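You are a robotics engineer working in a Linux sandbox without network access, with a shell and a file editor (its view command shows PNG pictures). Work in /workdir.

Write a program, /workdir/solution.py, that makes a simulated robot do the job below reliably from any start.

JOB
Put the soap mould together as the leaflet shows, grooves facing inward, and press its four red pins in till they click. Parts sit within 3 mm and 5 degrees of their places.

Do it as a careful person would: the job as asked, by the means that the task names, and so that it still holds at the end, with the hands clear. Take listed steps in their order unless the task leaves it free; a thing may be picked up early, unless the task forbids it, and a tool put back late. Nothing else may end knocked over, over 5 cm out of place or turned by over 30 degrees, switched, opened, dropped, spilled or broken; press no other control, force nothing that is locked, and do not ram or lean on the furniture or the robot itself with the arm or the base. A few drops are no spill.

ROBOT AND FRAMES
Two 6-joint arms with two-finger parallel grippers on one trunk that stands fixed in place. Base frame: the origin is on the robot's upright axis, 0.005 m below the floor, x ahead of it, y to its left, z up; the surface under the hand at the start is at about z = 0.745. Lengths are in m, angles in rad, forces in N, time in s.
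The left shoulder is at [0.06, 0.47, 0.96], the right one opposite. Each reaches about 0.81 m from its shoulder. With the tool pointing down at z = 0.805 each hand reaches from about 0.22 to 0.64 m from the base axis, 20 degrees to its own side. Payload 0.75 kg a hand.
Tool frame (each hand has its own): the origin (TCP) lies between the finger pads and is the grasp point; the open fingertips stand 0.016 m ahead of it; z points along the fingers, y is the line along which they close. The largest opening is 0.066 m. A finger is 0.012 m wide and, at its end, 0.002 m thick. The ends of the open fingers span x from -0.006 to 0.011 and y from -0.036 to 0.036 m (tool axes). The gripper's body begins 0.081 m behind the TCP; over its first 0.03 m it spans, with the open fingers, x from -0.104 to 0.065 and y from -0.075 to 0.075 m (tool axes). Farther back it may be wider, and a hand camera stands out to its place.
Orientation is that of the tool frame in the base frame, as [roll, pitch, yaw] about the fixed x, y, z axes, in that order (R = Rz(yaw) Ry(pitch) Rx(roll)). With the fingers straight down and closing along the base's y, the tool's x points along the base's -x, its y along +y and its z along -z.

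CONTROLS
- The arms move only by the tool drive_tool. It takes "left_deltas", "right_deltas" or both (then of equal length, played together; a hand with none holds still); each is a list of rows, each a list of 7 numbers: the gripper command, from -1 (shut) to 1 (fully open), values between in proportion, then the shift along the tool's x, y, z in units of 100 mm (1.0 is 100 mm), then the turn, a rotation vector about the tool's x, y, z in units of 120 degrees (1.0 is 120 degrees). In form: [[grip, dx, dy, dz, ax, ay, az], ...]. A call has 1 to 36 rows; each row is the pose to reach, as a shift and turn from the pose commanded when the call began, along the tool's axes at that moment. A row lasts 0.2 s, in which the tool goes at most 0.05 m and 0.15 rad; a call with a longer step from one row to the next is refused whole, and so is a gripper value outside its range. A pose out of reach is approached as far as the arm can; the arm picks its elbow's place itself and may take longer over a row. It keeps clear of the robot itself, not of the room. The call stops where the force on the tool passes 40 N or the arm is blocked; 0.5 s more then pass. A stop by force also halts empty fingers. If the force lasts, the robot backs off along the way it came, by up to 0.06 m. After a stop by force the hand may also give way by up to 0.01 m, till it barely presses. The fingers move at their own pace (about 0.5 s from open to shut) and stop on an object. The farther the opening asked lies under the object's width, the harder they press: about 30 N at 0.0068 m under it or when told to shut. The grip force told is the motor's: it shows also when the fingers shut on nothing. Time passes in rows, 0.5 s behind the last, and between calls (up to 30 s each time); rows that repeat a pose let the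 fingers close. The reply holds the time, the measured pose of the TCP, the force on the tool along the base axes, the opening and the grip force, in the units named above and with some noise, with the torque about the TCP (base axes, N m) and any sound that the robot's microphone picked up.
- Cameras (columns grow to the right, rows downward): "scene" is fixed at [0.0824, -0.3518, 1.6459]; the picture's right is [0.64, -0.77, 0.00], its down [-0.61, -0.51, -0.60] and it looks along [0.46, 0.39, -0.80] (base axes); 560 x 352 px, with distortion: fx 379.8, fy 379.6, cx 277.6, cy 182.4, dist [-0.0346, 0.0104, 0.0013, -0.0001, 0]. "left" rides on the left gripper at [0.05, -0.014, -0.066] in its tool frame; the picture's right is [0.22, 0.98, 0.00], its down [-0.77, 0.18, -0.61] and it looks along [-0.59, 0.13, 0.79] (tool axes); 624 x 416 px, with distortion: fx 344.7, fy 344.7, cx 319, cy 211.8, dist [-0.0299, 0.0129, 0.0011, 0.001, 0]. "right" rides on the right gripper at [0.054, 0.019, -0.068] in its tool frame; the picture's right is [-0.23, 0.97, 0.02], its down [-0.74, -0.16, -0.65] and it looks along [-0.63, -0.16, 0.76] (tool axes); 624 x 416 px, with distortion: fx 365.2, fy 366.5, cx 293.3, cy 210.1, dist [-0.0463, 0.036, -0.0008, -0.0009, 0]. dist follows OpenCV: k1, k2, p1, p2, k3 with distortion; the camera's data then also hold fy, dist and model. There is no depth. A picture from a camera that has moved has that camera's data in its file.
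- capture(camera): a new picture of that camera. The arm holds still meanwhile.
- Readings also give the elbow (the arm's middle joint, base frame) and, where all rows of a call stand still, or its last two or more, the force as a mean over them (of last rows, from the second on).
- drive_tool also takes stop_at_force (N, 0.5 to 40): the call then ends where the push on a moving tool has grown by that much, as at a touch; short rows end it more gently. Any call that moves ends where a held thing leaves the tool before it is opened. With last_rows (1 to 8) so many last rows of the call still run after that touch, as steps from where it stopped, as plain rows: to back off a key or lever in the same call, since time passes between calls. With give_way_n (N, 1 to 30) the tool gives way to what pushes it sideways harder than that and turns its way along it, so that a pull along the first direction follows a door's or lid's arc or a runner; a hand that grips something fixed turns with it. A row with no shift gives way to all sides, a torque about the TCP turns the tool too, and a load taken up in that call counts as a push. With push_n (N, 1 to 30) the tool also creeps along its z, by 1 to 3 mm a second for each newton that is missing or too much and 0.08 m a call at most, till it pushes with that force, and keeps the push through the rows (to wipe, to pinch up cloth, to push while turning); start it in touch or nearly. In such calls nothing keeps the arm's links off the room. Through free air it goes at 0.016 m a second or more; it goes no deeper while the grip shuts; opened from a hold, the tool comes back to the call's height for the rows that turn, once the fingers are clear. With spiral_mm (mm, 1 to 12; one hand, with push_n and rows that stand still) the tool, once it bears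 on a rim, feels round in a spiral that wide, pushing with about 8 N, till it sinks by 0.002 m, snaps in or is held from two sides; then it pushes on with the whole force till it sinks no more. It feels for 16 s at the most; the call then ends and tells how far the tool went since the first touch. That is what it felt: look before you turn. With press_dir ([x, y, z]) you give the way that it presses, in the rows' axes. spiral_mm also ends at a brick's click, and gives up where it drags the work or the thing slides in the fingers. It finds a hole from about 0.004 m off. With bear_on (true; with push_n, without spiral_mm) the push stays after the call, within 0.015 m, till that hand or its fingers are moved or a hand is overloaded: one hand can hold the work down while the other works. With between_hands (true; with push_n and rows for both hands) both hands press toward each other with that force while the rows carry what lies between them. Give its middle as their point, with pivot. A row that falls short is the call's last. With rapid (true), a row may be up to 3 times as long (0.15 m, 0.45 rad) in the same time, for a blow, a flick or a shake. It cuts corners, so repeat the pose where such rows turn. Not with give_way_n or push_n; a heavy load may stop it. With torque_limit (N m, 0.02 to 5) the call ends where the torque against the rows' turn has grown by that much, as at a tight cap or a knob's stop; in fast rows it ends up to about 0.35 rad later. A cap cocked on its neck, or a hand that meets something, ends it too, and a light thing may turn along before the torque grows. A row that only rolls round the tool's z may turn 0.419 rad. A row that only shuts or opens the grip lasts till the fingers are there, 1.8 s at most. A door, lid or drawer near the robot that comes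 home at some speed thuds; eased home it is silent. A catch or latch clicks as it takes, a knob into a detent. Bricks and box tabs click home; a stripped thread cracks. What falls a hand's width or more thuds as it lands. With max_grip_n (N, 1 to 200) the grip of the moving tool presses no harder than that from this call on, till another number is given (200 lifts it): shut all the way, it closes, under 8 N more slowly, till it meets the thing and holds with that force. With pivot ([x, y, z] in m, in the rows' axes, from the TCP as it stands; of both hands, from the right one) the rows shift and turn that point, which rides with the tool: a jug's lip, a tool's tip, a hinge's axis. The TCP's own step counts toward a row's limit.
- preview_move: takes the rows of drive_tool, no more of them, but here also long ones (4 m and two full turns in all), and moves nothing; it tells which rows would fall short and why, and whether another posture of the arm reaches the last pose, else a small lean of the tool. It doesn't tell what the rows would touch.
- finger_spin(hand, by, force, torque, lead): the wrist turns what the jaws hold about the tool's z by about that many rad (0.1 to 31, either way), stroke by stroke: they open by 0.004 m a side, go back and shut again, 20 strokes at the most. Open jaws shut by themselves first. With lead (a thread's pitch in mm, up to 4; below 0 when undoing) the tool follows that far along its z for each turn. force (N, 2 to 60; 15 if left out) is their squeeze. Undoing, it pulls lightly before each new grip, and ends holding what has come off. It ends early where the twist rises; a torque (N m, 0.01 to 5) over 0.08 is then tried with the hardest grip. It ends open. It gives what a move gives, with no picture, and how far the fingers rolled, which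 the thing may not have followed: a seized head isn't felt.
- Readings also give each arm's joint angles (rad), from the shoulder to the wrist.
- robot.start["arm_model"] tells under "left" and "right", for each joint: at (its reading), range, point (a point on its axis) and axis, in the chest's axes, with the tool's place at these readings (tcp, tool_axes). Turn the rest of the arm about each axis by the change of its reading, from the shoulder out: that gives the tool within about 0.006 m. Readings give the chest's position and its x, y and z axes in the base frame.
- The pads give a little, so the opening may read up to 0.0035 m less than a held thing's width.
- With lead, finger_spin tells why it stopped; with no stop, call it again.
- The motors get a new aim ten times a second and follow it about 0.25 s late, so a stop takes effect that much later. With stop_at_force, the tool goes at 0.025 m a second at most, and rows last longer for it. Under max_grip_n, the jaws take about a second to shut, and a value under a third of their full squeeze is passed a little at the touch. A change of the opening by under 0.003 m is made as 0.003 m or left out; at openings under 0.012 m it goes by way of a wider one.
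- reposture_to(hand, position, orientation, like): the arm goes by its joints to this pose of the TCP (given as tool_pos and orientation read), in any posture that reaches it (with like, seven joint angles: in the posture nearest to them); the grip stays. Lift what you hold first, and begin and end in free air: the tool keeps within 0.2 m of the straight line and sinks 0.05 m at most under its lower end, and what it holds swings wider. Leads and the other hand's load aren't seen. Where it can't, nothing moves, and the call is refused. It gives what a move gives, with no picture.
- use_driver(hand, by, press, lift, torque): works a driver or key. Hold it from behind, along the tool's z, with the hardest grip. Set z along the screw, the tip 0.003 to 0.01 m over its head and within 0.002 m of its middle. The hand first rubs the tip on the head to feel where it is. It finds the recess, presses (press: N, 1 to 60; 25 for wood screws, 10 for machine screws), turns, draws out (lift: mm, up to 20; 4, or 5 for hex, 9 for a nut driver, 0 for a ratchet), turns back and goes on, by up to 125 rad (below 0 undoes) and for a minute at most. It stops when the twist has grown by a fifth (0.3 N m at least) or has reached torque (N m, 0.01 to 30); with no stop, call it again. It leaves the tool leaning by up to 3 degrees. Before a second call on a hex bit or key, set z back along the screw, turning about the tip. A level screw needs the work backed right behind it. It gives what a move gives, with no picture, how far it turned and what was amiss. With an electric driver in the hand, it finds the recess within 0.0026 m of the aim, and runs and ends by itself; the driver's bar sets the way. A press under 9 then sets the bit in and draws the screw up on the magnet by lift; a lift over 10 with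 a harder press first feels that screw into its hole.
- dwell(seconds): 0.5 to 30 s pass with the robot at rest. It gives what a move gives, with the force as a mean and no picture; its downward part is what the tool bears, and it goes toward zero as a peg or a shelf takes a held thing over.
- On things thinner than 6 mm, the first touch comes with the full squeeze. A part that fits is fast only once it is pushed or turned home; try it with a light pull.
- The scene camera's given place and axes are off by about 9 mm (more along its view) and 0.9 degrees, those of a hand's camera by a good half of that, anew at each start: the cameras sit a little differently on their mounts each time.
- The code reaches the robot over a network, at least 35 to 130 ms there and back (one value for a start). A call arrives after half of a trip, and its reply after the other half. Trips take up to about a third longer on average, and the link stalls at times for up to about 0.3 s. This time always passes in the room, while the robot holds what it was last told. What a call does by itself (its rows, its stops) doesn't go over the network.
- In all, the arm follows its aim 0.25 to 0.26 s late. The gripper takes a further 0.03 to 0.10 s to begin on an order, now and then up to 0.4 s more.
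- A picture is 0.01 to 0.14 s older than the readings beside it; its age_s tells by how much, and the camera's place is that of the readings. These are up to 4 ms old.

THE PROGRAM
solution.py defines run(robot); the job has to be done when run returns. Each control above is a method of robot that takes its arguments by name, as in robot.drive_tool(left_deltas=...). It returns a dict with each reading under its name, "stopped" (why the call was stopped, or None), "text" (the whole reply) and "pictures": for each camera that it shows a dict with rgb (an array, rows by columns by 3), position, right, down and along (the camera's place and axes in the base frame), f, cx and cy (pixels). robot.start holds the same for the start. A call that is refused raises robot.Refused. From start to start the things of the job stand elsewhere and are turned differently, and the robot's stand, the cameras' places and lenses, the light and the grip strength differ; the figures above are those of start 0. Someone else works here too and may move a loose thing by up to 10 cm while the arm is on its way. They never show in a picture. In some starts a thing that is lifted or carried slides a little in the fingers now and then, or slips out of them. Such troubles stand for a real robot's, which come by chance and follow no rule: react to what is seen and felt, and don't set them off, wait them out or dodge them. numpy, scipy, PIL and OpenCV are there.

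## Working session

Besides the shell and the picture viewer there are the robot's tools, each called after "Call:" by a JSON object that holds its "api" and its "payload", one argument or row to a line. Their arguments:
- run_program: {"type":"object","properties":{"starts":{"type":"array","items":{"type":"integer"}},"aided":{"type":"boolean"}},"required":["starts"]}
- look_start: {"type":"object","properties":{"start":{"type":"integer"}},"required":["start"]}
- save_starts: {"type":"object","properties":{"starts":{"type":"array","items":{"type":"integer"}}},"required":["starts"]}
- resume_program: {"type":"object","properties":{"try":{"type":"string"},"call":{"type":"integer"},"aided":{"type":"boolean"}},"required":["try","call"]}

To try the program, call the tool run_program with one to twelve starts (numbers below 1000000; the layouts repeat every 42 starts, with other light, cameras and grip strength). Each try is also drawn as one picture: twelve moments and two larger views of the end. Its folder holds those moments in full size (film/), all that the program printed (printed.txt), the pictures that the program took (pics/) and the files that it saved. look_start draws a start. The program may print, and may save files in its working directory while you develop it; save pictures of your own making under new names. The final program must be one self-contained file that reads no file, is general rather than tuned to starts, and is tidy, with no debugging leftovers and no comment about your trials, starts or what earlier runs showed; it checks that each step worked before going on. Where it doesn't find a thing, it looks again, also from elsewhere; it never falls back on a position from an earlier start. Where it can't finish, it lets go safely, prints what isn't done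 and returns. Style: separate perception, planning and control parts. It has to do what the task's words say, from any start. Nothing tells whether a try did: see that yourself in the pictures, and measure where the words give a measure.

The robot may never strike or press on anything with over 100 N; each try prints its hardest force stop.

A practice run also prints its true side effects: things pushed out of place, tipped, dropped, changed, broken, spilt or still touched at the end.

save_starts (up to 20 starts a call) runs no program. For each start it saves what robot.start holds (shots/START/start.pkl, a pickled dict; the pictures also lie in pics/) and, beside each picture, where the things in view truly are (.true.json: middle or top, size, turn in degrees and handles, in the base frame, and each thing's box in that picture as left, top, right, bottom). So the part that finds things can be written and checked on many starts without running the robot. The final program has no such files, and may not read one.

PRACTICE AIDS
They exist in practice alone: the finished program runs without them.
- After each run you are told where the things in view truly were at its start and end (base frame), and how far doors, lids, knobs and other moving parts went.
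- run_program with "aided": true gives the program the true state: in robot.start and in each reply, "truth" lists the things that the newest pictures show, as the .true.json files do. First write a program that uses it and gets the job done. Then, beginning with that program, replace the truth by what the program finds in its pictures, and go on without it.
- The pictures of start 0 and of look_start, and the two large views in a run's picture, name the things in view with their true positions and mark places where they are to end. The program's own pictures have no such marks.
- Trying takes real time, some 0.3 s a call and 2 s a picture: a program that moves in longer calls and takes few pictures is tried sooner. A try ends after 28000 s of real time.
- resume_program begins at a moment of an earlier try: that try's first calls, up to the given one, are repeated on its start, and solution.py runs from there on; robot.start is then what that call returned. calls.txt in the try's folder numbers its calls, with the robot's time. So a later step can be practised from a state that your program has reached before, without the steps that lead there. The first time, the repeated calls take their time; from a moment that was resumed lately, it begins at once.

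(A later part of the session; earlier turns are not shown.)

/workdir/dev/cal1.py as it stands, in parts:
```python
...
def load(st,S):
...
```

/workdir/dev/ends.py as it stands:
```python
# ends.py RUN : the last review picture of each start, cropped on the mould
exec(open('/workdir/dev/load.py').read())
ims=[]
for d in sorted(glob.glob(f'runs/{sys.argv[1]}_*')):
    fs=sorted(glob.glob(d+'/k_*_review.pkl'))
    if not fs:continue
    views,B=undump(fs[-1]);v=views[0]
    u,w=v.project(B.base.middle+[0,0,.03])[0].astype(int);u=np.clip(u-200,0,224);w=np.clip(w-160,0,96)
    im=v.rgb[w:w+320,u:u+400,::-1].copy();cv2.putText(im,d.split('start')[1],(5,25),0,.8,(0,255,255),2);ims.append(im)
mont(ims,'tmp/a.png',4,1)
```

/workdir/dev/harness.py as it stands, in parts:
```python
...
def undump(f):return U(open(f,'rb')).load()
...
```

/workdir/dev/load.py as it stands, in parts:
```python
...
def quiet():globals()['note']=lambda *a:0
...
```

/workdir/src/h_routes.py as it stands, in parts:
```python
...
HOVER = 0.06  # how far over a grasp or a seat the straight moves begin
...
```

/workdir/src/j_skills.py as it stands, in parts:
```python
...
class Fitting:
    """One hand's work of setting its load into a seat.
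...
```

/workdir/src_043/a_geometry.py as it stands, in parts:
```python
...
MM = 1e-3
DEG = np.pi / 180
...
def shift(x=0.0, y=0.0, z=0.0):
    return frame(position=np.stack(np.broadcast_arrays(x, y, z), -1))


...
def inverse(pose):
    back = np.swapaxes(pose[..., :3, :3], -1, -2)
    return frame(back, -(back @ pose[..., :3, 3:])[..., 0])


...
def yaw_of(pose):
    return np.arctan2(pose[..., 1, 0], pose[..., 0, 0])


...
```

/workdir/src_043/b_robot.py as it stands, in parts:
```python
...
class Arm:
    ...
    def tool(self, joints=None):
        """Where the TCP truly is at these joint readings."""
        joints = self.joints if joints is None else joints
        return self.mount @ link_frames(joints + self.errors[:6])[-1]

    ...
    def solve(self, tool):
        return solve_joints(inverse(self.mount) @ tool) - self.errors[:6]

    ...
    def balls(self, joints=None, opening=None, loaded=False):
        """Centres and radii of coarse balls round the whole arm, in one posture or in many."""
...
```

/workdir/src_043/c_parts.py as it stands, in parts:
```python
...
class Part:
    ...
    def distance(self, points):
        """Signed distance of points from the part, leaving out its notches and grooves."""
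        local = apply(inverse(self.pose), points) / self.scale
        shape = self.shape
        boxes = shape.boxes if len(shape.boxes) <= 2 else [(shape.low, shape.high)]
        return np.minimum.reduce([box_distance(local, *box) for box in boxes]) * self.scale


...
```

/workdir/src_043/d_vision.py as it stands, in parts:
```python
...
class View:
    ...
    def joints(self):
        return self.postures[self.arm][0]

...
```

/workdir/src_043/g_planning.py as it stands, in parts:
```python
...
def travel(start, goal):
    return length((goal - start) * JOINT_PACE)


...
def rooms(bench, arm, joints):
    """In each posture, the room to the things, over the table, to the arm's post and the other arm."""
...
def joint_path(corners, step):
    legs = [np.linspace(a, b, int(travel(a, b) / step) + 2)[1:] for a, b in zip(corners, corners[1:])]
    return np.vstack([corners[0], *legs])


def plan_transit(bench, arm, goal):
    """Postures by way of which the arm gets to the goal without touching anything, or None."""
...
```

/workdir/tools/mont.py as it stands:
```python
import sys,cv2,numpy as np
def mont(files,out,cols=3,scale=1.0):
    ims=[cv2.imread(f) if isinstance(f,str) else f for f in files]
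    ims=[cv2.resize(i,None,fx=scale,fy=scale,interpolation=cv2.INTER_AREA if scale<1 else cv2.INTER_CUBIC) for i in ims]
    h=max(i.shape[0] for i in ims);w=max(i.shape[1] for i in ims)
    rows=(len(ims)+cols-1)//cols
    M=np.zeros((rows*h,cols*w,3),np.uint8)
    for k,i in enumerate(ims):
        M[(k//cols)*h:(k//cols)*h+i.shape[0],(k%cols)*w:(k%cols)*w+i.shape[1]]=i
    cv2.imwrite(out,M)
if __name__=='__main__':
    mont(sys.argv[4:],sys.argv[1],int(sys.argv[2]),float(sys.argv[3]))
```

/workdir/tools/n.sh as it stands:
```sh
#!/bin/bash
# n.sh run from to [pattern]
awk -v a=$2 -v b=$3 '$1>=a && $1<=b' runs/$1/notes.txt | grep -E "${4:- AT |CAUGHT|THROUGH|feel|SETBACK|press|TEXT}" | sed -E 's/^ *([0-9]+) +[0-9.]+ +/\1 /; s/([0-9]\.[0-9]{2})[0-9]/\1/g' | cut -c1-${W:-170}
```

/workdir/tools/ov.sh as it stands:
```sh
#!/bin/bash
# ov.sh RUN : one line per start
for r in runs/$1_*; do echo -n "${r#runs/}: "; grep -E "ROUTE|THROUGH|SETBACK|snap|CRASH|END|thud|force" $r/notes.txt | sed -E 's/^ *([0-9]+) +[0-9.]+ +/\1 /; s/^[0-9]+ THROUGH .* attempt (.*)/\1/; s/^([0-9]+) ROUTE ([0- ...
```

Call:
{"api": "run_program", "payload": {
  "starts": [235,150,254,216,25,28,264,265,266,267,268,269],
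  "aided": true
}}

```text
start 235: the program ran to its end; ended at 1657 s after 1363 calls; force stops 0; side effects: none; picture: runs/044_start235/film.png
truly, at the start (base frame, m): long mould wall middle [0.561, 0.087, 0.756], turned -8.0 degrees; short mould wall middle [0.598, 0.201, 0.756], turned -6.0 degrees; long mould wall middle [0.5, 0.149, 0.756], turned -2.0 degrees; short mould wall middle [0.655, 0.329, 0.756], turned -42.0 degrees; long divider middle [0.554, -0.313, 0.762], turned 157.0 degrees; long divider middle [0.543, -0.339, 0.762], turned -23.0 degrees; short divider middle [0.532, -0.365, 0.762], turned 157.0 degrees; short divider middle [0.521, -0.391, 0.762], turned 157.0 degrees; short divider middle [0.51, -0.417, 0.762], turned 157.0 degrees; short divider middle [0.498, -0.443, 0.762], turned 157.0 degrees; locking pin middle [0.373, -0.277, 0.743], turned -86.0 degrees; locking pin middle [0.371, 0.076, 0.743], turned -177.0 degrees; locking pin middle [0.342, -0.004, 0.743], turned 154.0 degrees; locking pin middle [0.335, -0.388, 0.743], turned 90.0 degrees; pin block middle [0.346, -0.125, 0.752], turned -107.0 degrees; divider holder middle [0.526, -0.378, 0.745], turned -113.0 degrees
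truly, at the end (base frame, m): long mould wall middle [0.431, -0.094, 0.773], turned -101.0 degrees; short mould wall middle [0.532, 0.002, 0.773], turned 170.0 degrees; long mould wall middle [0.592, -0.123, 0.773], turned 79.0 degrees; short mould wall middle [0.491, -0.22, 0.773], turned -10.0 degrees; long divider middle [0.537, -0.113, 0.776], turned -101.0 degrees; long divider middle [0.487, -0.104, 0.776], turned -101.0 degrees; short divider middle [0.524, -0.046, 0.776], turned 170.0 degrees; short divider middle [0.5, -0.172, 0.776], turned 170.0 degrees; short divider middle [0.508, -0.13, 0.776], turned -10.0 degrees; short divider middle [0.515, -0.088, 0.776], turned -10.0 degrees; locking pin middle [0.571, -0.234, 0.778], turned -112.0 degrees; locking pin middle [0.411, -0.205, 0.778], turned -99.0 degrees; locking pin middle [0.452, 0.016, 0.778], turned -178.0 degrees; locking pin middle [0.612, -0.013, 0.778], turned -146.0 degrees; divider holder middle [0.527, -0.378, 0.745], turned -113.0 degrees; pin block middle [0.345, -0.126, 0.752], turned -106.0 degrees
Setback: the long wall slipped out of the left hand.
The mould is put together and its pins are pressed home.

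start 150: the program ran to its end; ended at 1722 s after 1144 calls; force stops 0; side effects: none; picture: runs/044_start150/film.png
truly, at the start (base frame, m): long mould wall middle [0.621, 0.226, 0.762], turned -4.0 degrees; short mould wall middle [0.707, 0.342, 0.762], turned -16.0 degrees; long mould wall middle [0.622, 0.439, 0.762], turned 156.0 degrees; short mould wall middle [0.548, 0.314, 0.762], turned 170.0 degrees; long divider middle [0.555, -0.208, 0.768], turned 135.0 degrees; long divider middle [0.534, -0.229, 0.768], turned 135.0 degrees; short divider middle [0.513, -0.249, 0.768], turned 135.0 degrees; short divider middle [0.492, -0.27, 0.768], turned 135.0 degrees; short divider middle [0.472, -0.291, 0.768], turned 135.0 degrees; short divider middle [0.451, -0.312, 0.768], turned -45.0 degrees; locking pin middle [0.37, 0.195, 0.747], turned 51.0 degrees; locking pin middle [0.387, -0.002, 0.748], turned 178.0 degrees; locking pin middle [0.329, -0.085, 0.747], turned -110.0 degrees; locking pin middle [0.382, -0.114, 0.747], turned 170.0 degrees; pin block middle [0.369, 0.056, 0.757], turned -99.0 degrees; mould base middle [0.533, 0.056, 0.751], turned -95.0 degrees
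truly, at the end (base frame, m): long mould wall middle [0.449, 0.063, 0.779], turned -95.0 degrees; short mould wall middle [0.524, -0.061, 0.779], turned -5.0 degrees; long mould wall middle [0.618, 0.048, 0.779], turned 85.0 degrees; short mould wall middle [0.544, 0.172, 0.779], turned 175.0 degrees; long divider middle [0.56, 0.053, 0.782], turned -95.0 degrees; long divider middle [0.508, 0.058, 0.782], turned -95.0 degrees; short divider middle [0.54, 0.122, 0.782], turned -5.0 degrees; short divider middle [0.529, -0.01, 0.782], turned 175.0 degrees; short divider middle [0.536, 0.078, 0.782], turned -5.0 degrees; short divider middle [0.533, 0.033, 0.782], turned -5.0 degrees; locking pin middle [0.459, 0.18, 0.784], turned -110.0 degrees; locking pin middle [0.439, -0.054, 0.785], turned 86.0 degrees; locking pin middle [0.628, 0.165, 0.784], turned 111.0 degrees; locking pin middle [0.607, -0.068, 0.784], turned -103.0 degrees; divider holder middle [0.501, -0.262, 0.75], turned -135.0 degrees; pin block middle [0.348, 0.063, 0.757], turned -99.0 degrees
Setback: the long wall does not sit in its place.
Setback: the short wall slipped out of the left hand.
Setback: the right hand met something.
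The mould is put together and its pins are pressed home.

start 254: the program ran to its end; ended at 1391 s after 1033 calls; force stops 0; side effects: none; picture: runs/044_start254/film.png
truly, at the start (base frame, m): long mould wall middle [0.409, 0.272, 0.768], turned 8.0 degrees; short mould wall middle [0.324, 0.483, 0.768], turned -148.0 degrees; long mould wall middle [0.416, 0.333, 0.768], turned -1.0 degrees; short mould wall middle [0.246, 0.247, 0.768], turned -80.0 degrees; long divider middle [0.591, -0.102, 0.775], turned 1.0 degrees; long divider middle [0.591, -0.131, 0.775], turned -179.0 degrees; short divider middle [0.592, -0.161, 0.775], turned -179.0 degrees; short divider middle [0.593, -0.19, 0.775], turned -179.0 degrees; short divider middle [0.593, -0.219, 0.775], turned -180.0 degrees; short divider middle [0.594, -0.249, 0.775], turned -179.0 degrees; locking pin middle [0.376, -0.151, 0.754], turned -87.0 degrees; locking pin middle [0.245, 0.094, 0.754], turned -140.0 degrees; locking pin middle [0.412, -0.169, 0.754], turned 76.0 degrees; locking pin middle [0.383, 0.238, 0.754], turned 74.0 degrees; pin block middle [0.299, 0.044, 0.764], turned -76.0 degrees; mould base middle [0.459, 0.083, 0.758], turned -76.0 degrees
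truly, at the end (base frame, m): long mould wall middle [0.542, 0.103, 0.786], turned 104.0 degrees; short mould wall middle [0.432, 0.197, 0.786], turned -166.0 degrees; long mould wall middle [0.378, 0.062, 0.786], turned -76.0 degrees; short mould wall middle [0.488, -0.03, 0.786], turned 14.0 degrees; long divider middle [0.486, 0.089, 0.789], turned 104.0 degrees; long divider middle [0.435, 0.077, 0.789], turned -76.0 degrees; short divider middle [0.455, 0.104, 0.789], turned 14.0 degrees; short divider middle [0.466, 0.062, 0.789], turned -166.0 degrees; short divider middle [0.476, 0.019, 0.789], turned -166.0 degrees; short divider middle [0.445, 0.147, 0.789], turned 14.0 degrees; locking pin middle [0.569, -0.01, 0.791], turned -133.0 degrees; locking pin middle [0.513, 0.217, 0.791], turned 78.0 degrees; locking pin middle [0.405, -0.05, 0.791], turned -47.0 degrees; locking pin middle [0.35, 0.176, 0.791], turned -117.0 degrees
The mould is put together and its pins are pressed home.

start 216: the program ran to its end; ended at 1395 s after 1064 calls; force stops 0; side effects: none; picture: runs/044_start216/film.png
truly, at the start (base frame, m): long mould wall middle [0.437, 0.296, 0.753], turned -8.0 degrees; short mould wall middle [0.481, 0.389, 0.753], turned -149.0 degrees; long mould wall middle [0.434, 0.238, 0.753], turned -14.0 degrees; short mould wall middle [0.48, 0.113, 0.753], turned -7.0 degrees; long divider middle [0.393, -0.284, 0.76], turned 136.0 degrees; long divider middle [0.373, -0.305, 0.76], turned 136.0 degrees; short divider middle [0.354, -0.325, 0.76], turned 136.0 degrees; short divider middle [0.334, -0.345, 0.76], turned 136.0 degrees; short divider middle [0.315, -0.366, 0.76], turned 136.0 degrees; short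 divider middle [0.295, -0.386, 0.76], turned 136.0 degrees; locking pin middle [0.257, 0.098, 0.74], turned -102.0 degrees; locking pin middle [0.199, -0.245, 0.74], turned -156.0 degrees; locking pin middle [0.29, 0.183, 0.74], turned -171.0 degrees; locking pin middle [0.209, -0.009, 0.74], turned -171.0 degrees; mould base middle [0.41, -0.059, 0.743], turned -101.0 degrees; pin block middle [0.248, -0.027, 0.75], turned -101.0 degrees
truly, at the end (base frame, m): long mould wall middle [0.489, -0.075, 0.77], turned 79.0 degrees; short mould wall middle [0.432, 0.052, 0.77], turned 169.0 degrees; long mould wall middle [0.33, -0.042, 0.77], turned -101.0 degrees; short mould wall middle [0.388, -0.169, 0.77], turned -11.0 degrees; long divider middle [0.434, -0.064, 0.773], turned 79.0 degrees; long divider middle [0.386, -0.054, 0.773], turned 79.0 degrees; short divider middle [0.406, -0.079, 0.773], turned 169.0 degrees; short divider middle [0.398, -0.121, 0.773], turned 169.0 degrees; short divider middle [0.414, -0.038, 0.773], turned -12.0 degrees; short divider middle [0.423, 0.004, 0.773], turned -12.0 degrees; locking pin middle [0.352, 0.067, 0.775], turned -156.0 degrees; locking pin middle [0.468, -0.185, 0.775], turned 156.0 degrees; locking pin middle [0.308, -0.153, 0.775], turned 150.0 degrees; locking pin middle [0.511, 0.036, 0.775], turned 66.0 degrees; divider holder middle [0.342, -0.338, 0.742], turned -134.0 degrees
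Setback: the short wall slipped out of the left hand.
The mould is put together and its pins are pressed home.

start 25: the program ran to its end; ended at 1495 s after 1208 calls; force stops 0; side effects: none; picture: runs/044_start25/film.png
truly, at the start (base frame, m): long mould wall middle [0.561, 0.087, 0.756], turned -8.0 degrees; short mould wall middle [0.598, 0.201, 0.756], turned -6.0 degrees; long mould wall middle [0.5, 0.149, 0.756], turned -2.0 degrees; short mould wall middle [0.655, 0.328, 0.756], turned -42.0 degrees; long divider middle [0.554, -0.313, 0.762], turned 157.0 degrees; long divider middle [0.543, -0.339, 0.762], turned -23.0 degrees; short divider middle [0.532, -0.365, 0.762], turned 157.0 degrees; short divider middle [0.521, -0.391, 0.762], turned 157.0 degrees; short divider middle [0.51, -0.417, 0.762], turned 157.0 degrees; short divider middle [0.498, -0.443, 0.762], turned 157.0 degrees; locking pin middle [0.372, -0.277, 0.743], turned -86.0 degrees; locking pin middle [0.371, 0.076, 0.743], turned -177.0 degrees; locking pin middle [0.342, -0.004, 0.743], turned 153.0 degrees; locking pin middle [0.334, -0.388, 0.743], turned 90.0 degrees; pin block middle [0.346, -0.125, 0.752], turned -107.0 degrees; mould base middle [0.511, -0.109, 0.746], turned -101.0 degrees
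truly, at the end (base frame, m): long mould wall middle [0.432, -0.093, 0.773], turned -101.0 degrees; short mould wall middle [0.533, 0.002, 0.773], turned 169.0 degrees; long mould wall middle [0.592, -0.124, 0.773], turned 79.0 degrees; short mould wall middle [0.491, -0.22, 0.773], turned -11.0 degrees; long divider middle [0.488, -0.104, 0.776], turned -101.0 degrees; long divider middle [0.537, -0.113, 0.776], turned 79.0 degrees; short divider middle [0.524, -0.046, 0.776], turned 169.0 degrees; short divider middle [0.5, -0.172, 0.776], turned -11.0 degrees; short divider middle [0.516, -0.088, 0.776], turned -11.0 degrees; short divider middle [0.508, -0.13, 0.776], turned -11.0 degrees; locking pin middle [0.612, -0.013, 0.778], turned -127.0 degrees; locking pin middle [0.411, -0.205, 0.778], turned -95.0 degrees; locking pin middle [0.452, 0.017, 0.778], turned 92.0 degrees; locking pin middle [0.57, -0.235, 0.778], turned 151.0 degrees; divider holder middle [0.527, -0.377, 0.745], turned -114.0 degrees; pin block middle [0.346, -0.125, 0.752], turned -107.0 degrees
The mould is put together and its pins are pressed home.

start 28: the program ran to its end; ended at 1498 s after 1097 calls; force stops 0; side effects: none; picture: runs/044_start28/film.png
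truly, at the start (base frame, m): long mould wall middle [0.53, 0.185, 0.753], turned -4.0 degrees; short mould wall middle [0.484, 0.291, 0.753], turned -8.0 degrees; long mould wall middle [0.475, 0.229, 0.753], turned -6.0 degrees; short mould wall middle [0.537, 0.385, 0.753], turned 174.0 degrees; long divider middle [0.481, -0.219, 0.759], turned -161.0 degrees; long divider middle [0.49, -0.245, 0.759], turned -161.0 degrees; short divider middle [0.5, -0.272, 0.759], turned -161.0 degrees; short divider middle [0.509, -0.298, 0.759], turned -161.0 degrees; short divider middle [0.518, -0.325, 0.759], turned -161.0 degrees; short divider middle [0.528, -0.351, 0.759], turned -161.0 degrees; locking pin middle [0.251, -0.134, 0.739], turned -75.0 degrees; locking pin middle [0.338, -0.247, 0.739], turned 176.0 degrees; locking pin middle [0.309, 0.158, 0.739], turned -113.0 degrees; locking pin middle [0.233, -0.201, 0.739], turned -71.0 degrees; divider holder middle [0.504, -0.285, 0.742], turned -71.0 degrees; mould base middle [0.438, -0.021, 0.743], turned -96.0 degrees
truly, at the end (base frame, m): long mould wall middle [0.358, -0.014, 0.77], turned -96.0 degrees; short mould wall middle [0.427, -0.132, 0.77], turned -6.0 degrees; long mould wall middle [0.518, -0.029, 0.77], turned 84.0 degrees; short mould wall middle [0.449, 0.089, 0.77], turned 175.0 degrees; long divider middle [0.414, -0.019, 0.772], turned 84.0 degrees; long divider middle [0.463, -0.024, 0.772], turned 84.0 degrees; short divider middle [0.44, 0.0, 0.772], turned -5.0 degrees; short divider middle [0.432, -0.084, 0.772], turned 174.0 degrees; short divider middle [0.445, 0.041, 0.772], turned 175.0 degrees; short divider middle [0.436, -0.042, 0.772], turned -6.0 degrees; locking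 pin middle [0.369, 0.097, 0.774], turned -168.0 degrees; locking pin middle [0.507, -0.14, 0.774], turned 171.0 degrees; locking pin middle [0.529, 0.081, 0.774], turned 177.0 degrees; locking pin middle [0.347, -0.124, 0.774], turned 97.0 degrees; divider holder middle [0.505, -0.286, 0.742], turned -70.0 degrees
The mould is put together and its pins are pressed home.

start 264: the program ran to its end; ended at 1534 s after 1100 calls; force stops 0; side effects: none; picture: runs/044_start264/film.png
truly, at the start (base frame, m): long mould wall middle [0.5, 0.268, 0.76], turned -6.0 degrees; short mould wall middle [0.569, 0.393, 0.76], turned 166.0 degrees; long mould wall middle [0.501, 0.207, 0.76], turned -1.0 degrees; short mould wall middle [0.58, 0.308, 0.76], turned -12.0 degrees; long divider middle [0.372, -0.251, 0.766], turned 176.0 degrees; long divider middle [0.37, -0.279, 0.766], turned 176.0 degrees; short divider middle [0.368, -0.307, 0.766], turned 176.0 degrees; short divider middle [0.366, -0.335, 0.766], turned 176.0 degrees; short divider middle [0.364, -0.363, 0.766], turned 176.0 degrees; short divider middle [0.362, -0.391, 0.766], turned 176.0 degrees; locking pin middle [0.209, -0.046, 0.747], turned -24.0 degrees; locking pin middle [0.456, 0.16, 0.747], turned 140.0 degrees; locking pin middle [0.252, -0.126, 0.746], turned -113.0 degrees; locking pin middle [0.237, -0.192, 0.747], turned -42.0 degrees; divider holder middle [0.367, -0.321, 0.749], turned -94.0 degrees; pin block middle [0.269, 0.026, 0.755], turned -95.0 degrees
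truly, at the end (base frame, m): long mould wall middle [0.507, -0.043, 0.777], turned 77.0 degrees; short mould wall middle [0.403, -0.132, 0.777], turned -13.0 degrees; long mould wall middle [0.35, -0.006, 0.777], turned -103.0 degrees; short mould wall middle [0.454, 0.084, 0.777], turned 167.0 degrees; long divider middle [0.405, -0.019, 0.779], turned 77.0 degrees; long divider middle [0.453, -0.03, 0.779], turned 77.0 degrees; short divider middle [0.424, -0.045, 0.779], turned -13.0 degrees; short divider middle [0.415, -0.086, 0.779], turned -13.0 degrees; short divider middle [0.444, 0.036, 0.779], turned 167.0 degrees; short divider middle [0.434, -0.004, 0.779], turned -13.0 degrees; locking pin middle [0.481, -0.15, 0.781], turned 59.0 degrees; locking pin middle [0.531, 0.066, 0.781], turned 88.0 degrees; locking pin middle [0.375, 0.102, 0.781], turned 179.0 degrees; locking pin middle [0.325, -0.114, 0.781], turned 125.0 degrees; divider holder middle [0.367, -0.321, 0.749], turned -94.0 degrees
Setback: the pin has been moved.
The mould is put together and its pins are pressed home.

start 265: the program ran to its end; ended at 1524 s after 1099 calls; force stops 0; side effects: none; picture: runs/044_start265/film.png
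truly, at the start (base frame, m): long mould wall middle [0.548, 0.304, 0.762], turned -2.0 degrees; short mould wall middle [0.53, 0.254, 0.762], turned -1.0 degrees; long mould wall middle [0.536, 0.196, 0.762], turned 0.0 degrees; short mould wall middle [0.489, 0.395, 0.762], turned 154.0 degrees; long divider middle [0.46, -0.259, 0.768], turned -168.0 degrees; long divider middle [0.466, -0.288, 0.768], turned -168.0 degrees; short divider middle [0.472, -0.317, 0.768], turned -168.0 degrees; short divider middle [0.478, -0.346, 0.768], turned -168.0 degrees; short divider middle [0.484, -0.375, 0.768], turned -168.0 degrees; short divider middle [0.49, -0.405, 0.768], turned -168.0 degrees; locking pin middle [0.361, 0.203, 0.747], turned -152.0 degrees; locking pin middle [0.363, -0.191, 0.747], turned 142.0 degrees; locking pin middle [0.335, 0.116, 0.747], turned 118.0 degrees; locking pin middle [0.311, -0.031, 0.747], turned 154.0 degrees; pin block middle [0.35, 0.012, 0.757], turned -92.0 degrees; divider holder middle [0.475, -0.332, 0.75], turned -78.0 degrees
truly, at the end (base frame, m): long mould wall middle [0.62, -0.022, 0.779], turned 79.0 degrees; short mould wall middle [0.513, -0.122, 0.779], turned -11.0 degrees; long mould wall middle [0.451, 0.01, 0.779], turned -101.0 degrees; short mould wall middle [0.558, 0.11, 0.779], turned 169.0 degrees; long divider middle [0.51, -0.001, 0.782], turned 79.0 degrees; long divider middle [0.562, -0.011, 0.782], turned 79.0 degrees; short divider middle [0.548, 0.06, 0.782], turned 169.0 degrees; short divider middle [0.541, 0.016, 0.782], turned 170.0 degrees; short divider middle [0.523, -0.072, 0.782], turned -11.0 degrees; short divider middle [0.532, -0.028, 0.782], turned -11.0 degrees; locking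 pin middle [0.641, 0.094, 0.784], turned 113.0 degrees; locking pin middle [0.597, -0.138, 0.784], turned -135.0 degrees; locking pin middle [0.429, -0.106, 0.784], turned 82.0 degrees; locking pin middle [0.473, 0.126, 0.784], turned 92.0 degrees; divider holder middle [0.475, -0.33, 0.75], turned -79.0 degrees
The mould is put together and its pins are pressed home.

start 266: the program ran to its end; ended at 1476 s after 1155 calls; force stops 0; side effects: none; picture: runs/044_start266/film.png
truly, at the start (base frame, m): long mould wall middle [0.494, 0.453, 0.762], turned -178.0 degrees; short mould wall middle [0.487, 0.51, 0.762], turned 1.0 degrees; long mould wall middle [0.532, 0.34, 0.762], turned 7.0 degrees; short mould wall middle [0.436, 0.41, 0.762], turned -175.0 degrees; long divider middle [0.614, -0.111, 0.768], turned 156.0 degrees; long divider middle [0.602, -0.138, 0.768], turned 156.0 degrees; short divider middle [0.59, -0.165, 0.768], turned 156.0 degrees; short divider middle [0.579, -0.191, 0.768], turned 156.0 degrees; short divider middle [0.567, -0.218, 0.768], turned 156.0 degrees; short divider middle [0.555, -0.244, 0.768], turned 156.0 degrees; locking pin middle [0.324, -0.043, 0.748], turned 143.0 degrees; locking pin middle [0.417, -0.19, 0.748], turned -103.0 degrees; locking pin middle [0.353, 0.329, 0.748], turned 159.0 degrees; locking pin middle [0.363, 0.234, 0.748], turned 68.0 degrees; pin block middle [0.355, 0.092, 0.757], turned -88.0 degrees; mould base middle [0.52, 0.099, 0.752], turned -88.0 degrees
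truly, at the end (base frame, m): long mould wall middle [0.437, 0.094, 0.779], turned -87.0 degrees; short mould wall middle [0.516, 0.214, 0.779], turned -177.0 degrees; long mould wall middle [0.604, 0.102, 0.779], turned 93.0 degrees; short mould wall middle [0.526, -0.017, 0.779], turned 3.0 degrees; long divider middle [0.495, 0.097, 0.782], turned -87.0 degrees; long divider middle [0.547, 0.099, 0.782], turned -87.0 degrees; short divider middle [0.52, 0.12, 0.782], turned 3.0 degrees; short divider middle [0.518, 0.164, 0.782], turned 2.0 degrees; short divider middle [0.522, 0.077, 0.782], turned 2.0 degrees; short divider middle [0.524, 0.032, 0.782], turned 3.0 degrees; locking pin middle [0.609, -0.013, 0.784], turned -168.0 degrees; locking pin middle [0.432, 0.21, 0.784], turned -97.0 degrees; locking pin middle [0.598, 0.218, 0.784], turned 118.0 degrees; pin block middle [0.355, 0.092, 0.757], turned -88.0 degrees
The mould is put together and its pins are pressed home.

start 267: the program ran to its end; ended at 1449 s after 1089 calls; force stops 0; side effects: none; picture: runs/044_start267/film.png
truly, at the start (base frame, m): long mould wall middle [0.442, 0.136, 0.757], turned -12.0 degrees; short mould wall middle [0.439, 0.254, 0.757], turned -179.0 degrees; long mould wall middle [0.659, 0.182, 0.757], turned -14.0 degrees; short mould wall middle [0.612, 0.276, 0.757], turned -10.0 degrees; long divider middle [0.379, -0.3, 0.763], turned -162.0 degrees; long divider middle [0.388, -0.326, 0.763], turned -162.0 degrees; short divider middle [0.396, -0.353, 0.763], turned -162.0 degrees; short divider middle [0.405, -0.38, 0.763], turned -162.0 degrees; short divider middle [0.414, -0.407, 0.763], turned 18.0 degrees; short divider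 middle [0.423, -0.434, 0.763], turned -162.0 degrees; locking pin middle [0.255, 0.066, 0.744], turned 127.0 degrees; locking pin middle [0.428, 0.201, 0.744], turned -128.0 degrees; locking pin middle [0.225, -0.271, 0.744], turned -158.0 degrees; locking pin middle [0.298, 0.119, 0.744], turned -81.0 degrees; pin block middle [0.27, -0.011, 0.754], turned -104.0 degrees; divider holder middle [0.401, -0.367, 0.746], turned -72.0 degrees
truly, at the end (base frame, m): long mould wall middle [0.509, -0.07, 0.774], turned 76.0 degrees; short mould wall middle [0.458, 0.058, 0.774], turned 166.0 degrees; long mould wall middle [0.352, -0.03, 0.774], turned -104.0 degrees; short mould wall middle [0.404, -0.159, 0.774], turned -14.0 degrees; long divider middle [0.407, -0.044, 0.777], turned -104.0 degrees; long divider middle [0.456, -0.056, 0.777], turned 76.0 degrees; short divider middle [0.447, 0.012, 0.777], turned -14.0 degrees; short divider middle [0.437, -0.029, 0.777], turned -14.0 degrees; short divider middle [0.416, -0.112, 0.777], turned 166.0 degrees; short divider middle [0.426, -0.071, 0.777], turned 166.0 degrees; locking pin middle [0.379, 0.078, 0.779], turned -139.0 degrees; locking pin middle [0.536, 0.039, 0.779], turned 117.0 degrees; locking pin middle [0.482, -0.178, 0.779], turned 154.0 degrees; locking pin middle [0.325, -0.139, 0.779], turned 167.0 degrees; divider holder middle [0.4, -0.365, 0.746], turned -72.0 degrees
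Setback: the pin slipped out of the left hand.
Setback: the long divider slipped out of the right hand.
The mould is put together and its pins are pressed home.

start 268: the program ran to its end; ended at 1880 s after 1447 calls; force stops 0; side effects: none; picture: runs/044_start268/film.png
truly, at the start (base frame, m): long mould wall middle [0.544, 0.25, 0.768], turned 11.0 degrees; short mould wall middle [0.411, 0.481, 0.768], turned 15.0 degrees; long mould wall middle [0.396, 0.273, 0.768], turned -164.0 degrees; short mould wall middle [0.487, 0.352, 0.768], turned 1.0 degrees; long divider middle [0.549, -0.201, 0.774], turned -170.0 degrees; long divider middle [0.568, -0.227, 0.774], turned -171.0 degrees; short divider middle [0.559, -0.257, 0.774], turned -170.0 degrees; short divider middle [0.564, -0.286, 0.774], turned -170.0 degrees; short divider middle [0.569, -0.314, 0.774], turned -170.0 degrees; short divider middle [0.573, -0.342, 0.774], turned -170.0 degrees; locking pin middle [0.362, -0.037, 0.773], turned 145.0 degrees; locking pin middle [0.337, 0.161, 0.754], turned -83.0 degrees; locking pin middle [0.319, 0.099, 0.754], turned 126.0 degrees; locking pin middle [0.353, -0.147, 0.754], turned -46.0 degrees; pin block middle [0.329, -0.03, 0.763], turned -79.0 degrees; mould base middle [0.502, 0.026, 0.758], turned -81.0 degrees
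truly, at the end (base frame, m): long mould wall middle [0.422, 0.013, 0.785], turned -81.0 degrees; short mould wall middle [0.521, -0.086, 0.785], turned 9.0 degrees; long mould wall middle [0.584, 0.039, 0.785], turned 99.0 degrees; short mould wall middle [0.485, 0.138, 0.785], turned -171.0 degrees; long divider middle [0.478, 0.022, 0.787], turned -81.0 degrees; long divider middle [0.528, 0.03, 0.787], turned -81.0 degrees; short divider middle [0.493, 0.09, 0.787], turned 9.0 degrees; short divider middle [0.5, 0.047, 0.787], turned -171.0 degrees; short divider middle [0.506, 0.005, 0.787], turned -171.0 degrees; short divider middle [0.513, -0.037, 0.787], turned -171.0 degrees; locking pin middle [0.439, -0.099, 0.789], turned -107.0 degrees; locking pin middle [0.403, 0.125, 0.789], turned 52.0 degrees; locking pin middle [0.565, 0.151, 0.789], turned 86.0 degrees; locking pin middle [0.601, -0.073, 0.789], turned -137.0 degrees; divider holder middle [0.562, -0.279, 0.756], turned -81.0 degrees
Setback: the left arm finds no free way.
Setback: the left arm finds no free way.
Setback: the left arm finds no free way.
Setback: the left arm finds no free way.
Setback: the short wall does not drop home.
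Setback: the right arm cannot reach that far.
The mould is put together and its pins are pressed home.

start 269: the program ran to its end; ended at 1414 s after 1158 calls; force stops 0; side effects: none; picture: runs/044_start269/film.png
truly, at the start (base frame, m): long mould wall middle [0.439, 0.421, 0.752], turned -2.0 degrees; short mould wall middle [0.393, 0.224, 0.752], turned 13.0 degrees; long mould wall middle [0.385, 0.283, 0.752], turned 10.0 degrees; short mould wall middle [0.367, 0.339, 0.752], turned 5.0 degrees; long divider middle [0.511, -0.203, 0.758], turned -146.0 degrees; long divider middle [0.514, -0.235, 0.758], turned 33.0 degrees; short divider middle [0.543, -0.25, 0.758], turned -146.0 degrees; short divider middle [0.559, -0.273, 0.758], turned -146.0 degrees; short divider middle [0.575, -0.297, 0.758], turned -146.0 degrees; short divider middle [0.591, -0.32, 0.758], turned -146.0 degrees; locking pin middle [0.271, 0.146, 0.738], turned 106.0 degrees; locking pin middle [0.333, -0.189, 0.738], turned -176.0 degrees; locking pin middle [0.294, -0.116, 0.738], turned 168.0 degrees; locking pin middle [0.476, 0.191, 0.738], turned -84.0 degrees; pin block middle [0.302, 0.0, 0.747], turned -78.0 degrees; mould base middle [0.458, 0.015, 0.742], turned -80.0 degrees
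truly, at the end (base frame, m): long mould wall middle [0.378, 0.002, 0.769], turned -80.0 degrees; short mould wall middle [0.478, -0.096, 0.769], turned 10.0 degrees; long mould wall middle [0.54, 0.029, 0.769], turned 100.0 degrees; short mould wall middle [0.44, 0.126, 0.769], turned -170.0 degrees; long divider middle [0.484, 0.019, 0.771], turned -80.0 degrees; long divider middle [0.435, 0.011, 0.771], turned 100.0 degrees; short divider middle [0.47, -0.048, 0.771], turned -170.0 degrees; short divider middle [0.456, 0.036, 0.771], turned -170.0 degrees; short divider middle [0.463, -0.006, 0.771], turned -170.0 degrees; short divider middle [0.449, 0.078, 0.771], turned 9.0 degrees; locking pin middle [0.52, 0.14, 0.773], turned 132.0 degrees; locking pin middle [0.558, -0.082, 0.773], turned 164.0 degrees; locking pin middle [0.398, -0.11, 0.773], turned -65.0 degrees; locking pin middle [0.359, 0.112, 0.773], turned 67.0 degrees; divider holder middle [0.55, -0.261, 0.74], turned -55.0 degrees
The mould is put together and its pins are pressed home.
```

```bash
cd /workdir; export OPENBLAS_NUM_THREADS=1; tools/ov.sh 044; python dev/ends.py 044 2>&1 | tail -14; df -h . | tail -1
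```

```text
044_start150: |80 lw13L #0: 0 [119 long wall does not sit in its place] |173 lw0L #1: 0 |216 sw0L #1: 0 |259 sw10L _ |279 sw5L [287 short wall slipped out of the left hand] |317 sw6L > #0: 0 |403 pn1R #1: 0 * |464 pn1R [471 right hand met something] |502 pn1L #0: 0 * |562 pn1L #2: 1 * |648 pn6L _ |669 pn0L #3: 0 * |731 ld8R > #0: 0 |803 ld2R #1: 0 |854 sd6R > #1: 0 0 |928 sd6R > #0: 0 0 |1003 sd6R > #2: 0 0 |1077 sd7R #3: 0 0 1144 END 310 2574 
044_start216: |79 lw5L > #0: 0 |140 lw0L #1: 0 |185 sw0L [194 short wall slipped out of the left hand] |224 sw0L #1: 0 |281 sw5L > #0: 1 |395 pn1R #1: 0 * |455 pn1L #3: 0 * |522 pn2L #0: 0 * |582 pn4L _ |601 pn0L #2: 0 * |657 ld0R #0: 0 |709 ld0R #1: 1 |786 sd0R #2: 0 0 |851 sd0R #3: 0 0 |910 sd0R #1: 2 0 |993 sd2R #0: 0 0 1064 END 214 2399 
044_start235: |79 lw6L > #0: 0 0 |171 lw3L #1: [185 long wall slipped out of the left hand] |215 lw0R #1: 0 0 |287 sw7L _ |305 sw1L #1: 0 |360 sw8L > #0: 1 |443 pn0R #1: 0 * |505 pn2R #3: 0 * |577 pn5L _ |600 pn0L #2: 0 * |658 pn8R _ |678 pn1R #0: 0 * |741 ld0R #0: 0 |795 ld0R #1: 1 |865 sd0R #3: 4 0 |1011 sd1R #1: 1 0 |1092 sd1R #2: 1 4 2 7 |1287 sd3R #0: 0 0 1363 END 229 2796 
044_start25: |79 lw6L > #0: 0 |136 lw3L #1: 2 |228 sw7L > #0: 0 |302 sw6L _ |322 sw1L #1: 1 |411 pn2R #0: 0 * |478 pn2R #3: 0 * |541 pn7R _ |561 pn0R #1: 0 * |630 pn5L _ |653 pn0L #2: 0 * |725 ld0R #0: 2 |818 ld0R #1: 3 |934 sd0R #3: 0 0 |996 sd1R #2: 0 0 |1054 sd1R #1: 0 0 |1119 sd3R #0: 1 0 1208 END 195 2370 
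044_start254: |79 lw0L #0: 0 |119 lw0L #1: 0 |158 sw0L #1: 1 |229 sw5L > #0: 0 |299 pn0R #1: 0 * |363 pn1R #3: 0 * |426 pn5L #2: 0 * |486 pn7L _ |507 pn0L #0: 0 * |567 ld5R > #0: 1 |651 ld3R #1: 0 |707 sd1R #3: 1 0 |782 sd4R #2: 0 1 |852 sd5R > #1: 0 0 |931 sd6R > #0: 1 0 1033 END 207 2349 
044_start264: |79 lw6L > #0: 0 |132 lw0L #1: 0 |176 sw0L #1: 0 |250 sw8L > #0: 0 |336 pn4R [340 pin has been moved] |370 pn5R #2: 0 * |438 pn4L _ |459 pn0L #0: 0 * |525 pn5R _ |545 pn0R #3: 0 * |606 pn7R _ |629 pn0R #1: 0 * |695 ld0R #0: 0 |754 ld0R #1: 0 |811 sd0R #3: 0 0 |868 sd1R #2: 0 0 |929 sd2R #1: 1 0 |1013 sd6R > #0: 0 0 1100 END 232 2353 
044_start265: |83 lw9L > #0: 0 0 |181 lw0L #1: 0 |221 sw1L #1: 0 |284 sw7L > #0: 1 |384 pn1L #0: 0 * |453 pn1R #1: 0 * |514 pn5L _ |537 pn0L #3: 0 * |605 pn7L _ |627 pn0L #2: 0 * |686 ld5R #0: 0 |741 ld2R #1: 0 |794 sd1R #3: 0 0 |854 sd6R > #0: 0 0 |922 sd6R #2: 0 0 |984 sd6R > #1: 1 0 1099 END 215 2614 
044_start266: |79 lw5L #0: 0 |120 lw0L #1: 0 0 |205 sw0L #1: 0 |271 sw5L #0: 0 |342 pn0L #2: 0 * |406 pn1R #3: 0 * |461 pn3R #1: 0 * |519 pn5L _ |540 pn0L #0: 0 * |597 ld6R > #0: 1 |667 ld9R > #1: 1 |764 sd6R > #0: 2 0 |872 sd6R > #2: 0 0 |957 sd6R > #1: 1 0 |1075 sd6R > #3: 0 0 1155 END 207 2511 
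044_start267: |79 lw6L > #0: 0 0 |159 lw0L #1: 0 |200 sw0L #1: 0 |266 sw6L > #0: 0 |365 pn1R #1: 0 * |425 pn1L #0: 0 * |489 pn3L #2: 0 * |557 pn4L [566 pin slipped out of the left hand] |596 pn3L #3: 0 * |668 ld0R [676 ld slipped out of the right hand] |706 ld0R #0: 0 |750 ld0R #1: 1 |821 sd0R #2: 1 0 |901 sd0R #3: 0 0 |957 sd1R #1: 0 0 |1017 sd5R #0: 0 0 1089 END 226 2237 
044_start268: |82 lw2L #0: 0 |118 lw0L #1: [127 left arm finds no free way] #1: [132 left arm finds no free way] _ [137 left arm finds no free way] _ [142 left arm finds no free way] _ |156 lw0L #1: 0 |199 sw0L #1: 0 |256 sw5L > #0: 0 [375 short wall does not drop home] |431 pn0R #3: 0 * |493 pn1R #1: 0 * |562 pn1L #2: 0 * |629 pn4L _ |652 pn0L #0: 0 * |716 ld6R > #0: 2 |820 ld3R #1: 1 |905 sd1R #3: 0 4 1 5 |1067 sd6R #2: 1 0 |1148 sd6R [1153 right reach] |1184 sd8R > #0: 0 0 1 |1322 sd9R > #1: 1 0 1447 END 287 3365 
044_start269: |80 lw1L #0: 0 0 |146 lw0L #1: 0 |189 sw0L #1: 1 |268 sw5L > #0: 1 |364 pn0R #3: 0 * |437 pn1L #2: 0 * |500 pn3L #0: 0 * |566 pn4R _ |586 pn0R #1: 0 * |646 ld6R #0: 0 |701 ld1R #1: 1 |765 sd1R #2: 5 5 0 |934 sd1R #3: 0 0 |998 sd4R #1: 0 0 |1062 sd6R > #0: 0 0 1158 END 196 2407 
044_start28: |80 lw5L > #0: 0 |146 lw0L #1: 0 |190 sw0L #1: 0 |278 sw5L > #0: 0 |346 pn0R #1: 0 * |410 pn4L _ |432 pn0L #0: 0 * |486 pn4R _ |504 pn0R #2: 0 * |569 pn6R _ |591 pn0R #3: 0 * |650 ld0R #0: 0 |706 ld0R #1: 0 |756 sd0R #3: 2 0 |863 sd1R #2: 0 0 |927 sd2R #1: 0 0 |990 sd7R > #0: 1 0 1097 END 201 2600 
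/dev/vda        252G   47G   35G  57% /
```

```bash
cd /workdir; export OPENBLAS_NUM_THREADS=1; ls runs/044_start268/ck_01*; W=170 tools/n.sh 044_start268 118 160 'SETBACK|ROUTE|costs|grip|load|TEXT'; cat > tmp/t2.py <<'EOF'
exec(open('/workdir/dev/load.py').read())
quiet()
for c in (127,132,137,142):
    f=glob.glob(f'runs/044_start268/ck_{c:04d}_setback.pkl')[0]
    j=undump(f);B=j.bench;arm=B.arms[0]
    print(c,'joints',arm.joints,'tool',arm.tool()[:3,3],'rooms',rooms(B,arm,arm.joints[None])/MM,'load',arm.load.middle,'other',B.arms[1].tool()[:3,3],'fence',B.fence)
EOF
python tmp/t2.py
```

```text
runs/044_start268/ck_0118_step1.pkl
runs/044_start268/ck_0126_step1.pkl
runs/044_start268/ck_0127_setback.pkl
runs/044_start268/ck_0131_step1.pkl
runs/044_start268/ck_0132_setback.pkl
runs/044_start268/ck_0136_step1.pkl
runs/044_start268/ck_0137_setback.pkl
runs/044_start268/ck_0141_step1.pkl
runs/044_start268/ck_0142_setback.pkl
runs/044_start268/ck_0146_step1.pkl
runs/044_start268/ck_0156_step1.pkl
runs/044_start268/ck_0164_step1.pkl
runs/044_start268/ck_0168_over.pkl
runs/044_start268/ck_0199_step2.pkl
118 costs [0.1]
118 ROUTE 0.1 long wall pick L x0 z21 t-15d at [541.2 248.8]
125 grip 14.50 15.21 33.20
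126 costs [0.0]
126 ROUTE 0.0 long wall fit L 1
127 SETBACK the left arm finds no free way
131 costs [2.0]
131 ROUTE 2.0 long wall fit L 1
132 SETBACK the left arm finds no free way
136 costs [5.7]
136 ROUTE 5.7 long wall put down L [608.3 483.1 783.0]
137 SETBACK the left arm finds no free way
141 costs [6.2]
141 ROUTE 6.2 long wall put down L [658.3 423.1 783.0]
142 SETBACK the left arm finds no free way
146 costs [6.2]
146 ROUTE 6.2 long wall put down L [607.0 541.8 783.0]
156 costs [0.4]
156 ROUTE 0.4 long wall pick L x-28 z21 t-15d at [610.0 540.0]
127 joints [-0.51  0.58  1.46  0.23  0.88 -0.87] tool [0.53 0.25 0.85] rooms [[ 13.44  22.93 180.85 574.71]] load [0.54 0.25 0.83] other [ 0.31 -0.43  1.01] fence (array([ 0.16, -0.99,  0.  ]), np.float64(0.7503361169005454))
132 joints [-0.51  0.58  1.46  0.23  0.89 -0.87] tool [0.53 0.25 0.85] rooms [[ 13.46  23.   180.85 572.42]] load [0.54 0.25 0.83] other [ 0.3  -0.43  1.01] fence (array([ 0.16, -0.99,  0.  ]), np.float64(0.7503361169005454))
137 joints [-0.51  0.58  1.46  0.23  0.89 -0.87] tool [0.53 0.25 0.85] rooms [[ 13.43  23.02 180.85 571.85]] load [0.54 0.25 0.83] other [ 0.31 -0.43  1.01] fence (array([ 0.16, -0.99,  0.  ]), np.float64(0.7503361169005454))
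142 joints [-0.51  0.58  1.46  0.23  0.89 -0.87] tool [0.53 0.25 0.85] rooms [[ 13.43  23.13 180.85 572.75]] load [0.54 0.25 0.83] other [ 0.31 -0.43  1.01] fence (array([ 0.16, -0.99,  0.  ]), np.float64(0.7503361169005454))
```

View /workdir/tmp/a.png

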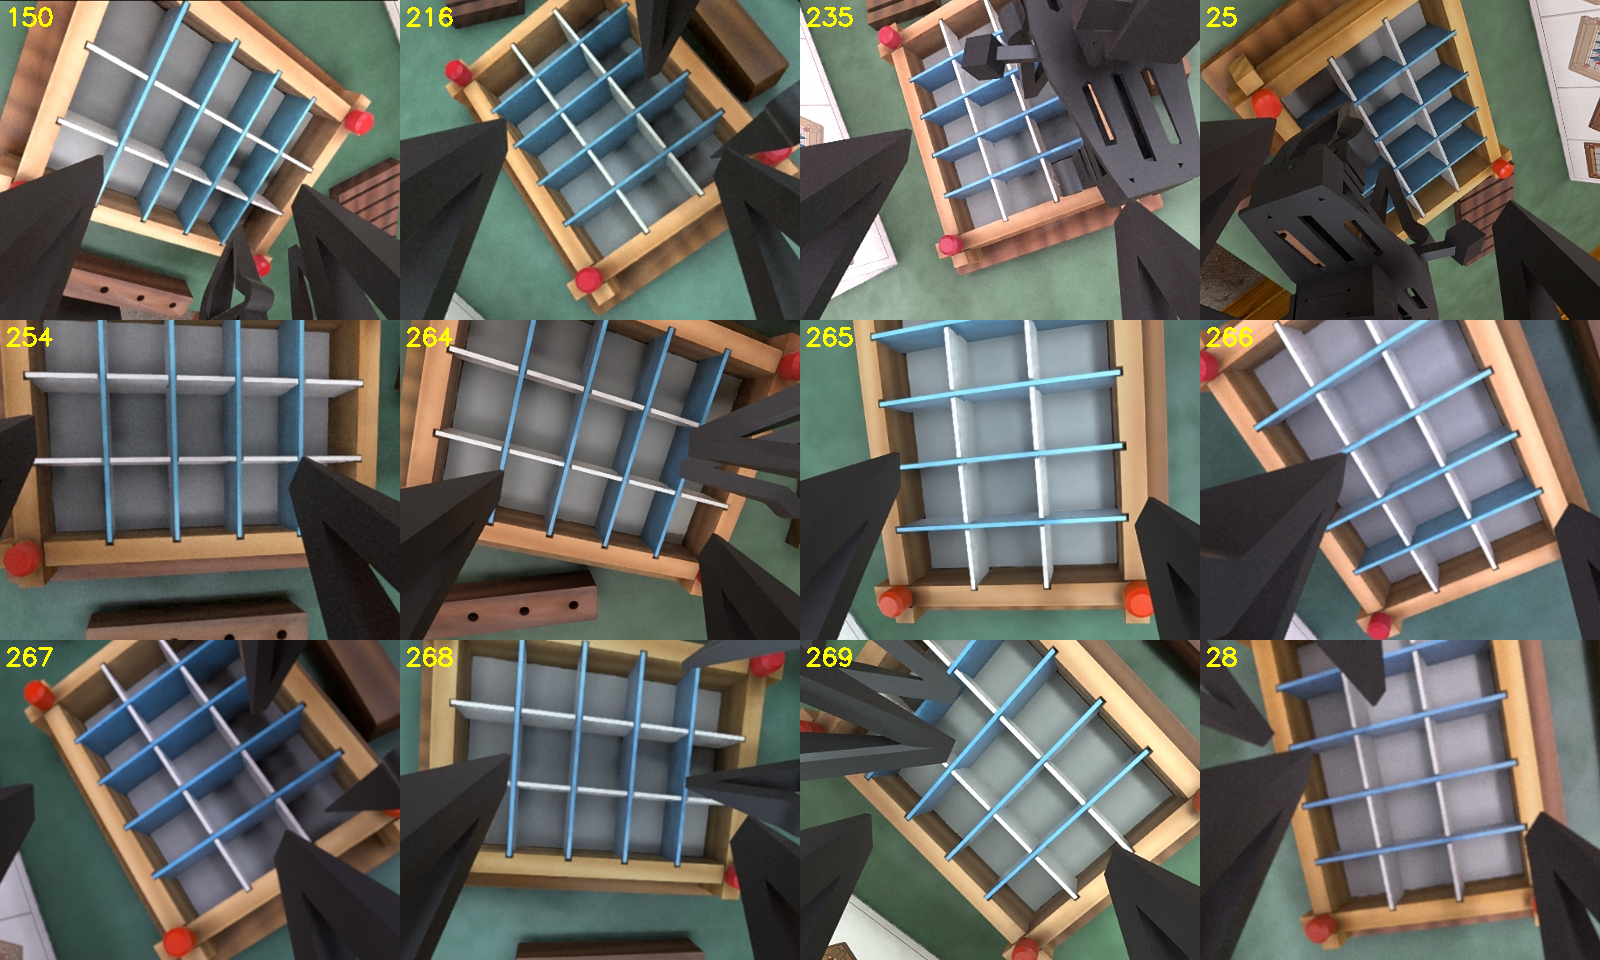

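```bash
cd /workdir; export OPENBLAS_NUM_THREADS=1; cat > tmp/t2.py <<'EOF'
exec(open('/workdir/dev/load.py').read())
quiet()
j=undump('runs/044_start268/ck_0126_step1.pkl');B=bench=j.bench;arm=B.arms[0]
c,r=arm.balls(loaded=True)
for p in B.resting:
    d=p.distance(c)-r
    if d.min()<.05:print(p.kind,d.min()/MM,d.argmin(),len(d),c[d.argmin()],p.pose[:3,3],yaw_of(p.pose)/DEG)
tools=arm.tool()
for name,t in (('back',tools@shift(z=-.07)),('in',shift(-.05,0,.05)@tools),('up',shift(z=.07)@tools)):
    path=joint_path(np.array([arm.joints,arm.solve(t)]),0.06)
    print(name,rooms(B,arm,path)[:,:2].T/MM,travel(path[0],path))
F=Fitting(j.skills,arm,1)
goal=arm.solve(F.goal(HOVER+.015-F.level)@inverse(arm.hold));print(goal,rooms(B,arm,goal[None])/MM,plan_transit(B,arm,goal))
EOF
python tmp/t2.py
```

```text
leaflet 13.448997925217132 88 97 [0.66 0.27 0.83] [0.68 0.02 0.74] -75.0
back [[13.45 13.14 14.42 19.92 27.99 37.42]
 [23.08 36.78 50.42 63.97 77.42 90.78]] [0.   0.05 0.11 0.16 0.21 0.26]
in [[13.45 14.7  17.18 22.88 30.46 38.99 48.03 57.35]
 [23.08 30.79 38.33 45.67 52.82 59.78 66.53 73.08]] [0.   0.06 0.12 0.17 0.23 0.29 0.35 0.4 ]
up [[13.45 13.06 12.92 14.92 19.41 25.66]
 [23.08 37.01 50.99 65.   79.04 93.08]] [0.   0.05 0.11 0.16 0.21 0.27]
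[-0.87  0.71  1.13 -0.13  1.03  0.54] [[ 71.61  49.9  180.85 -32.45]] None
```

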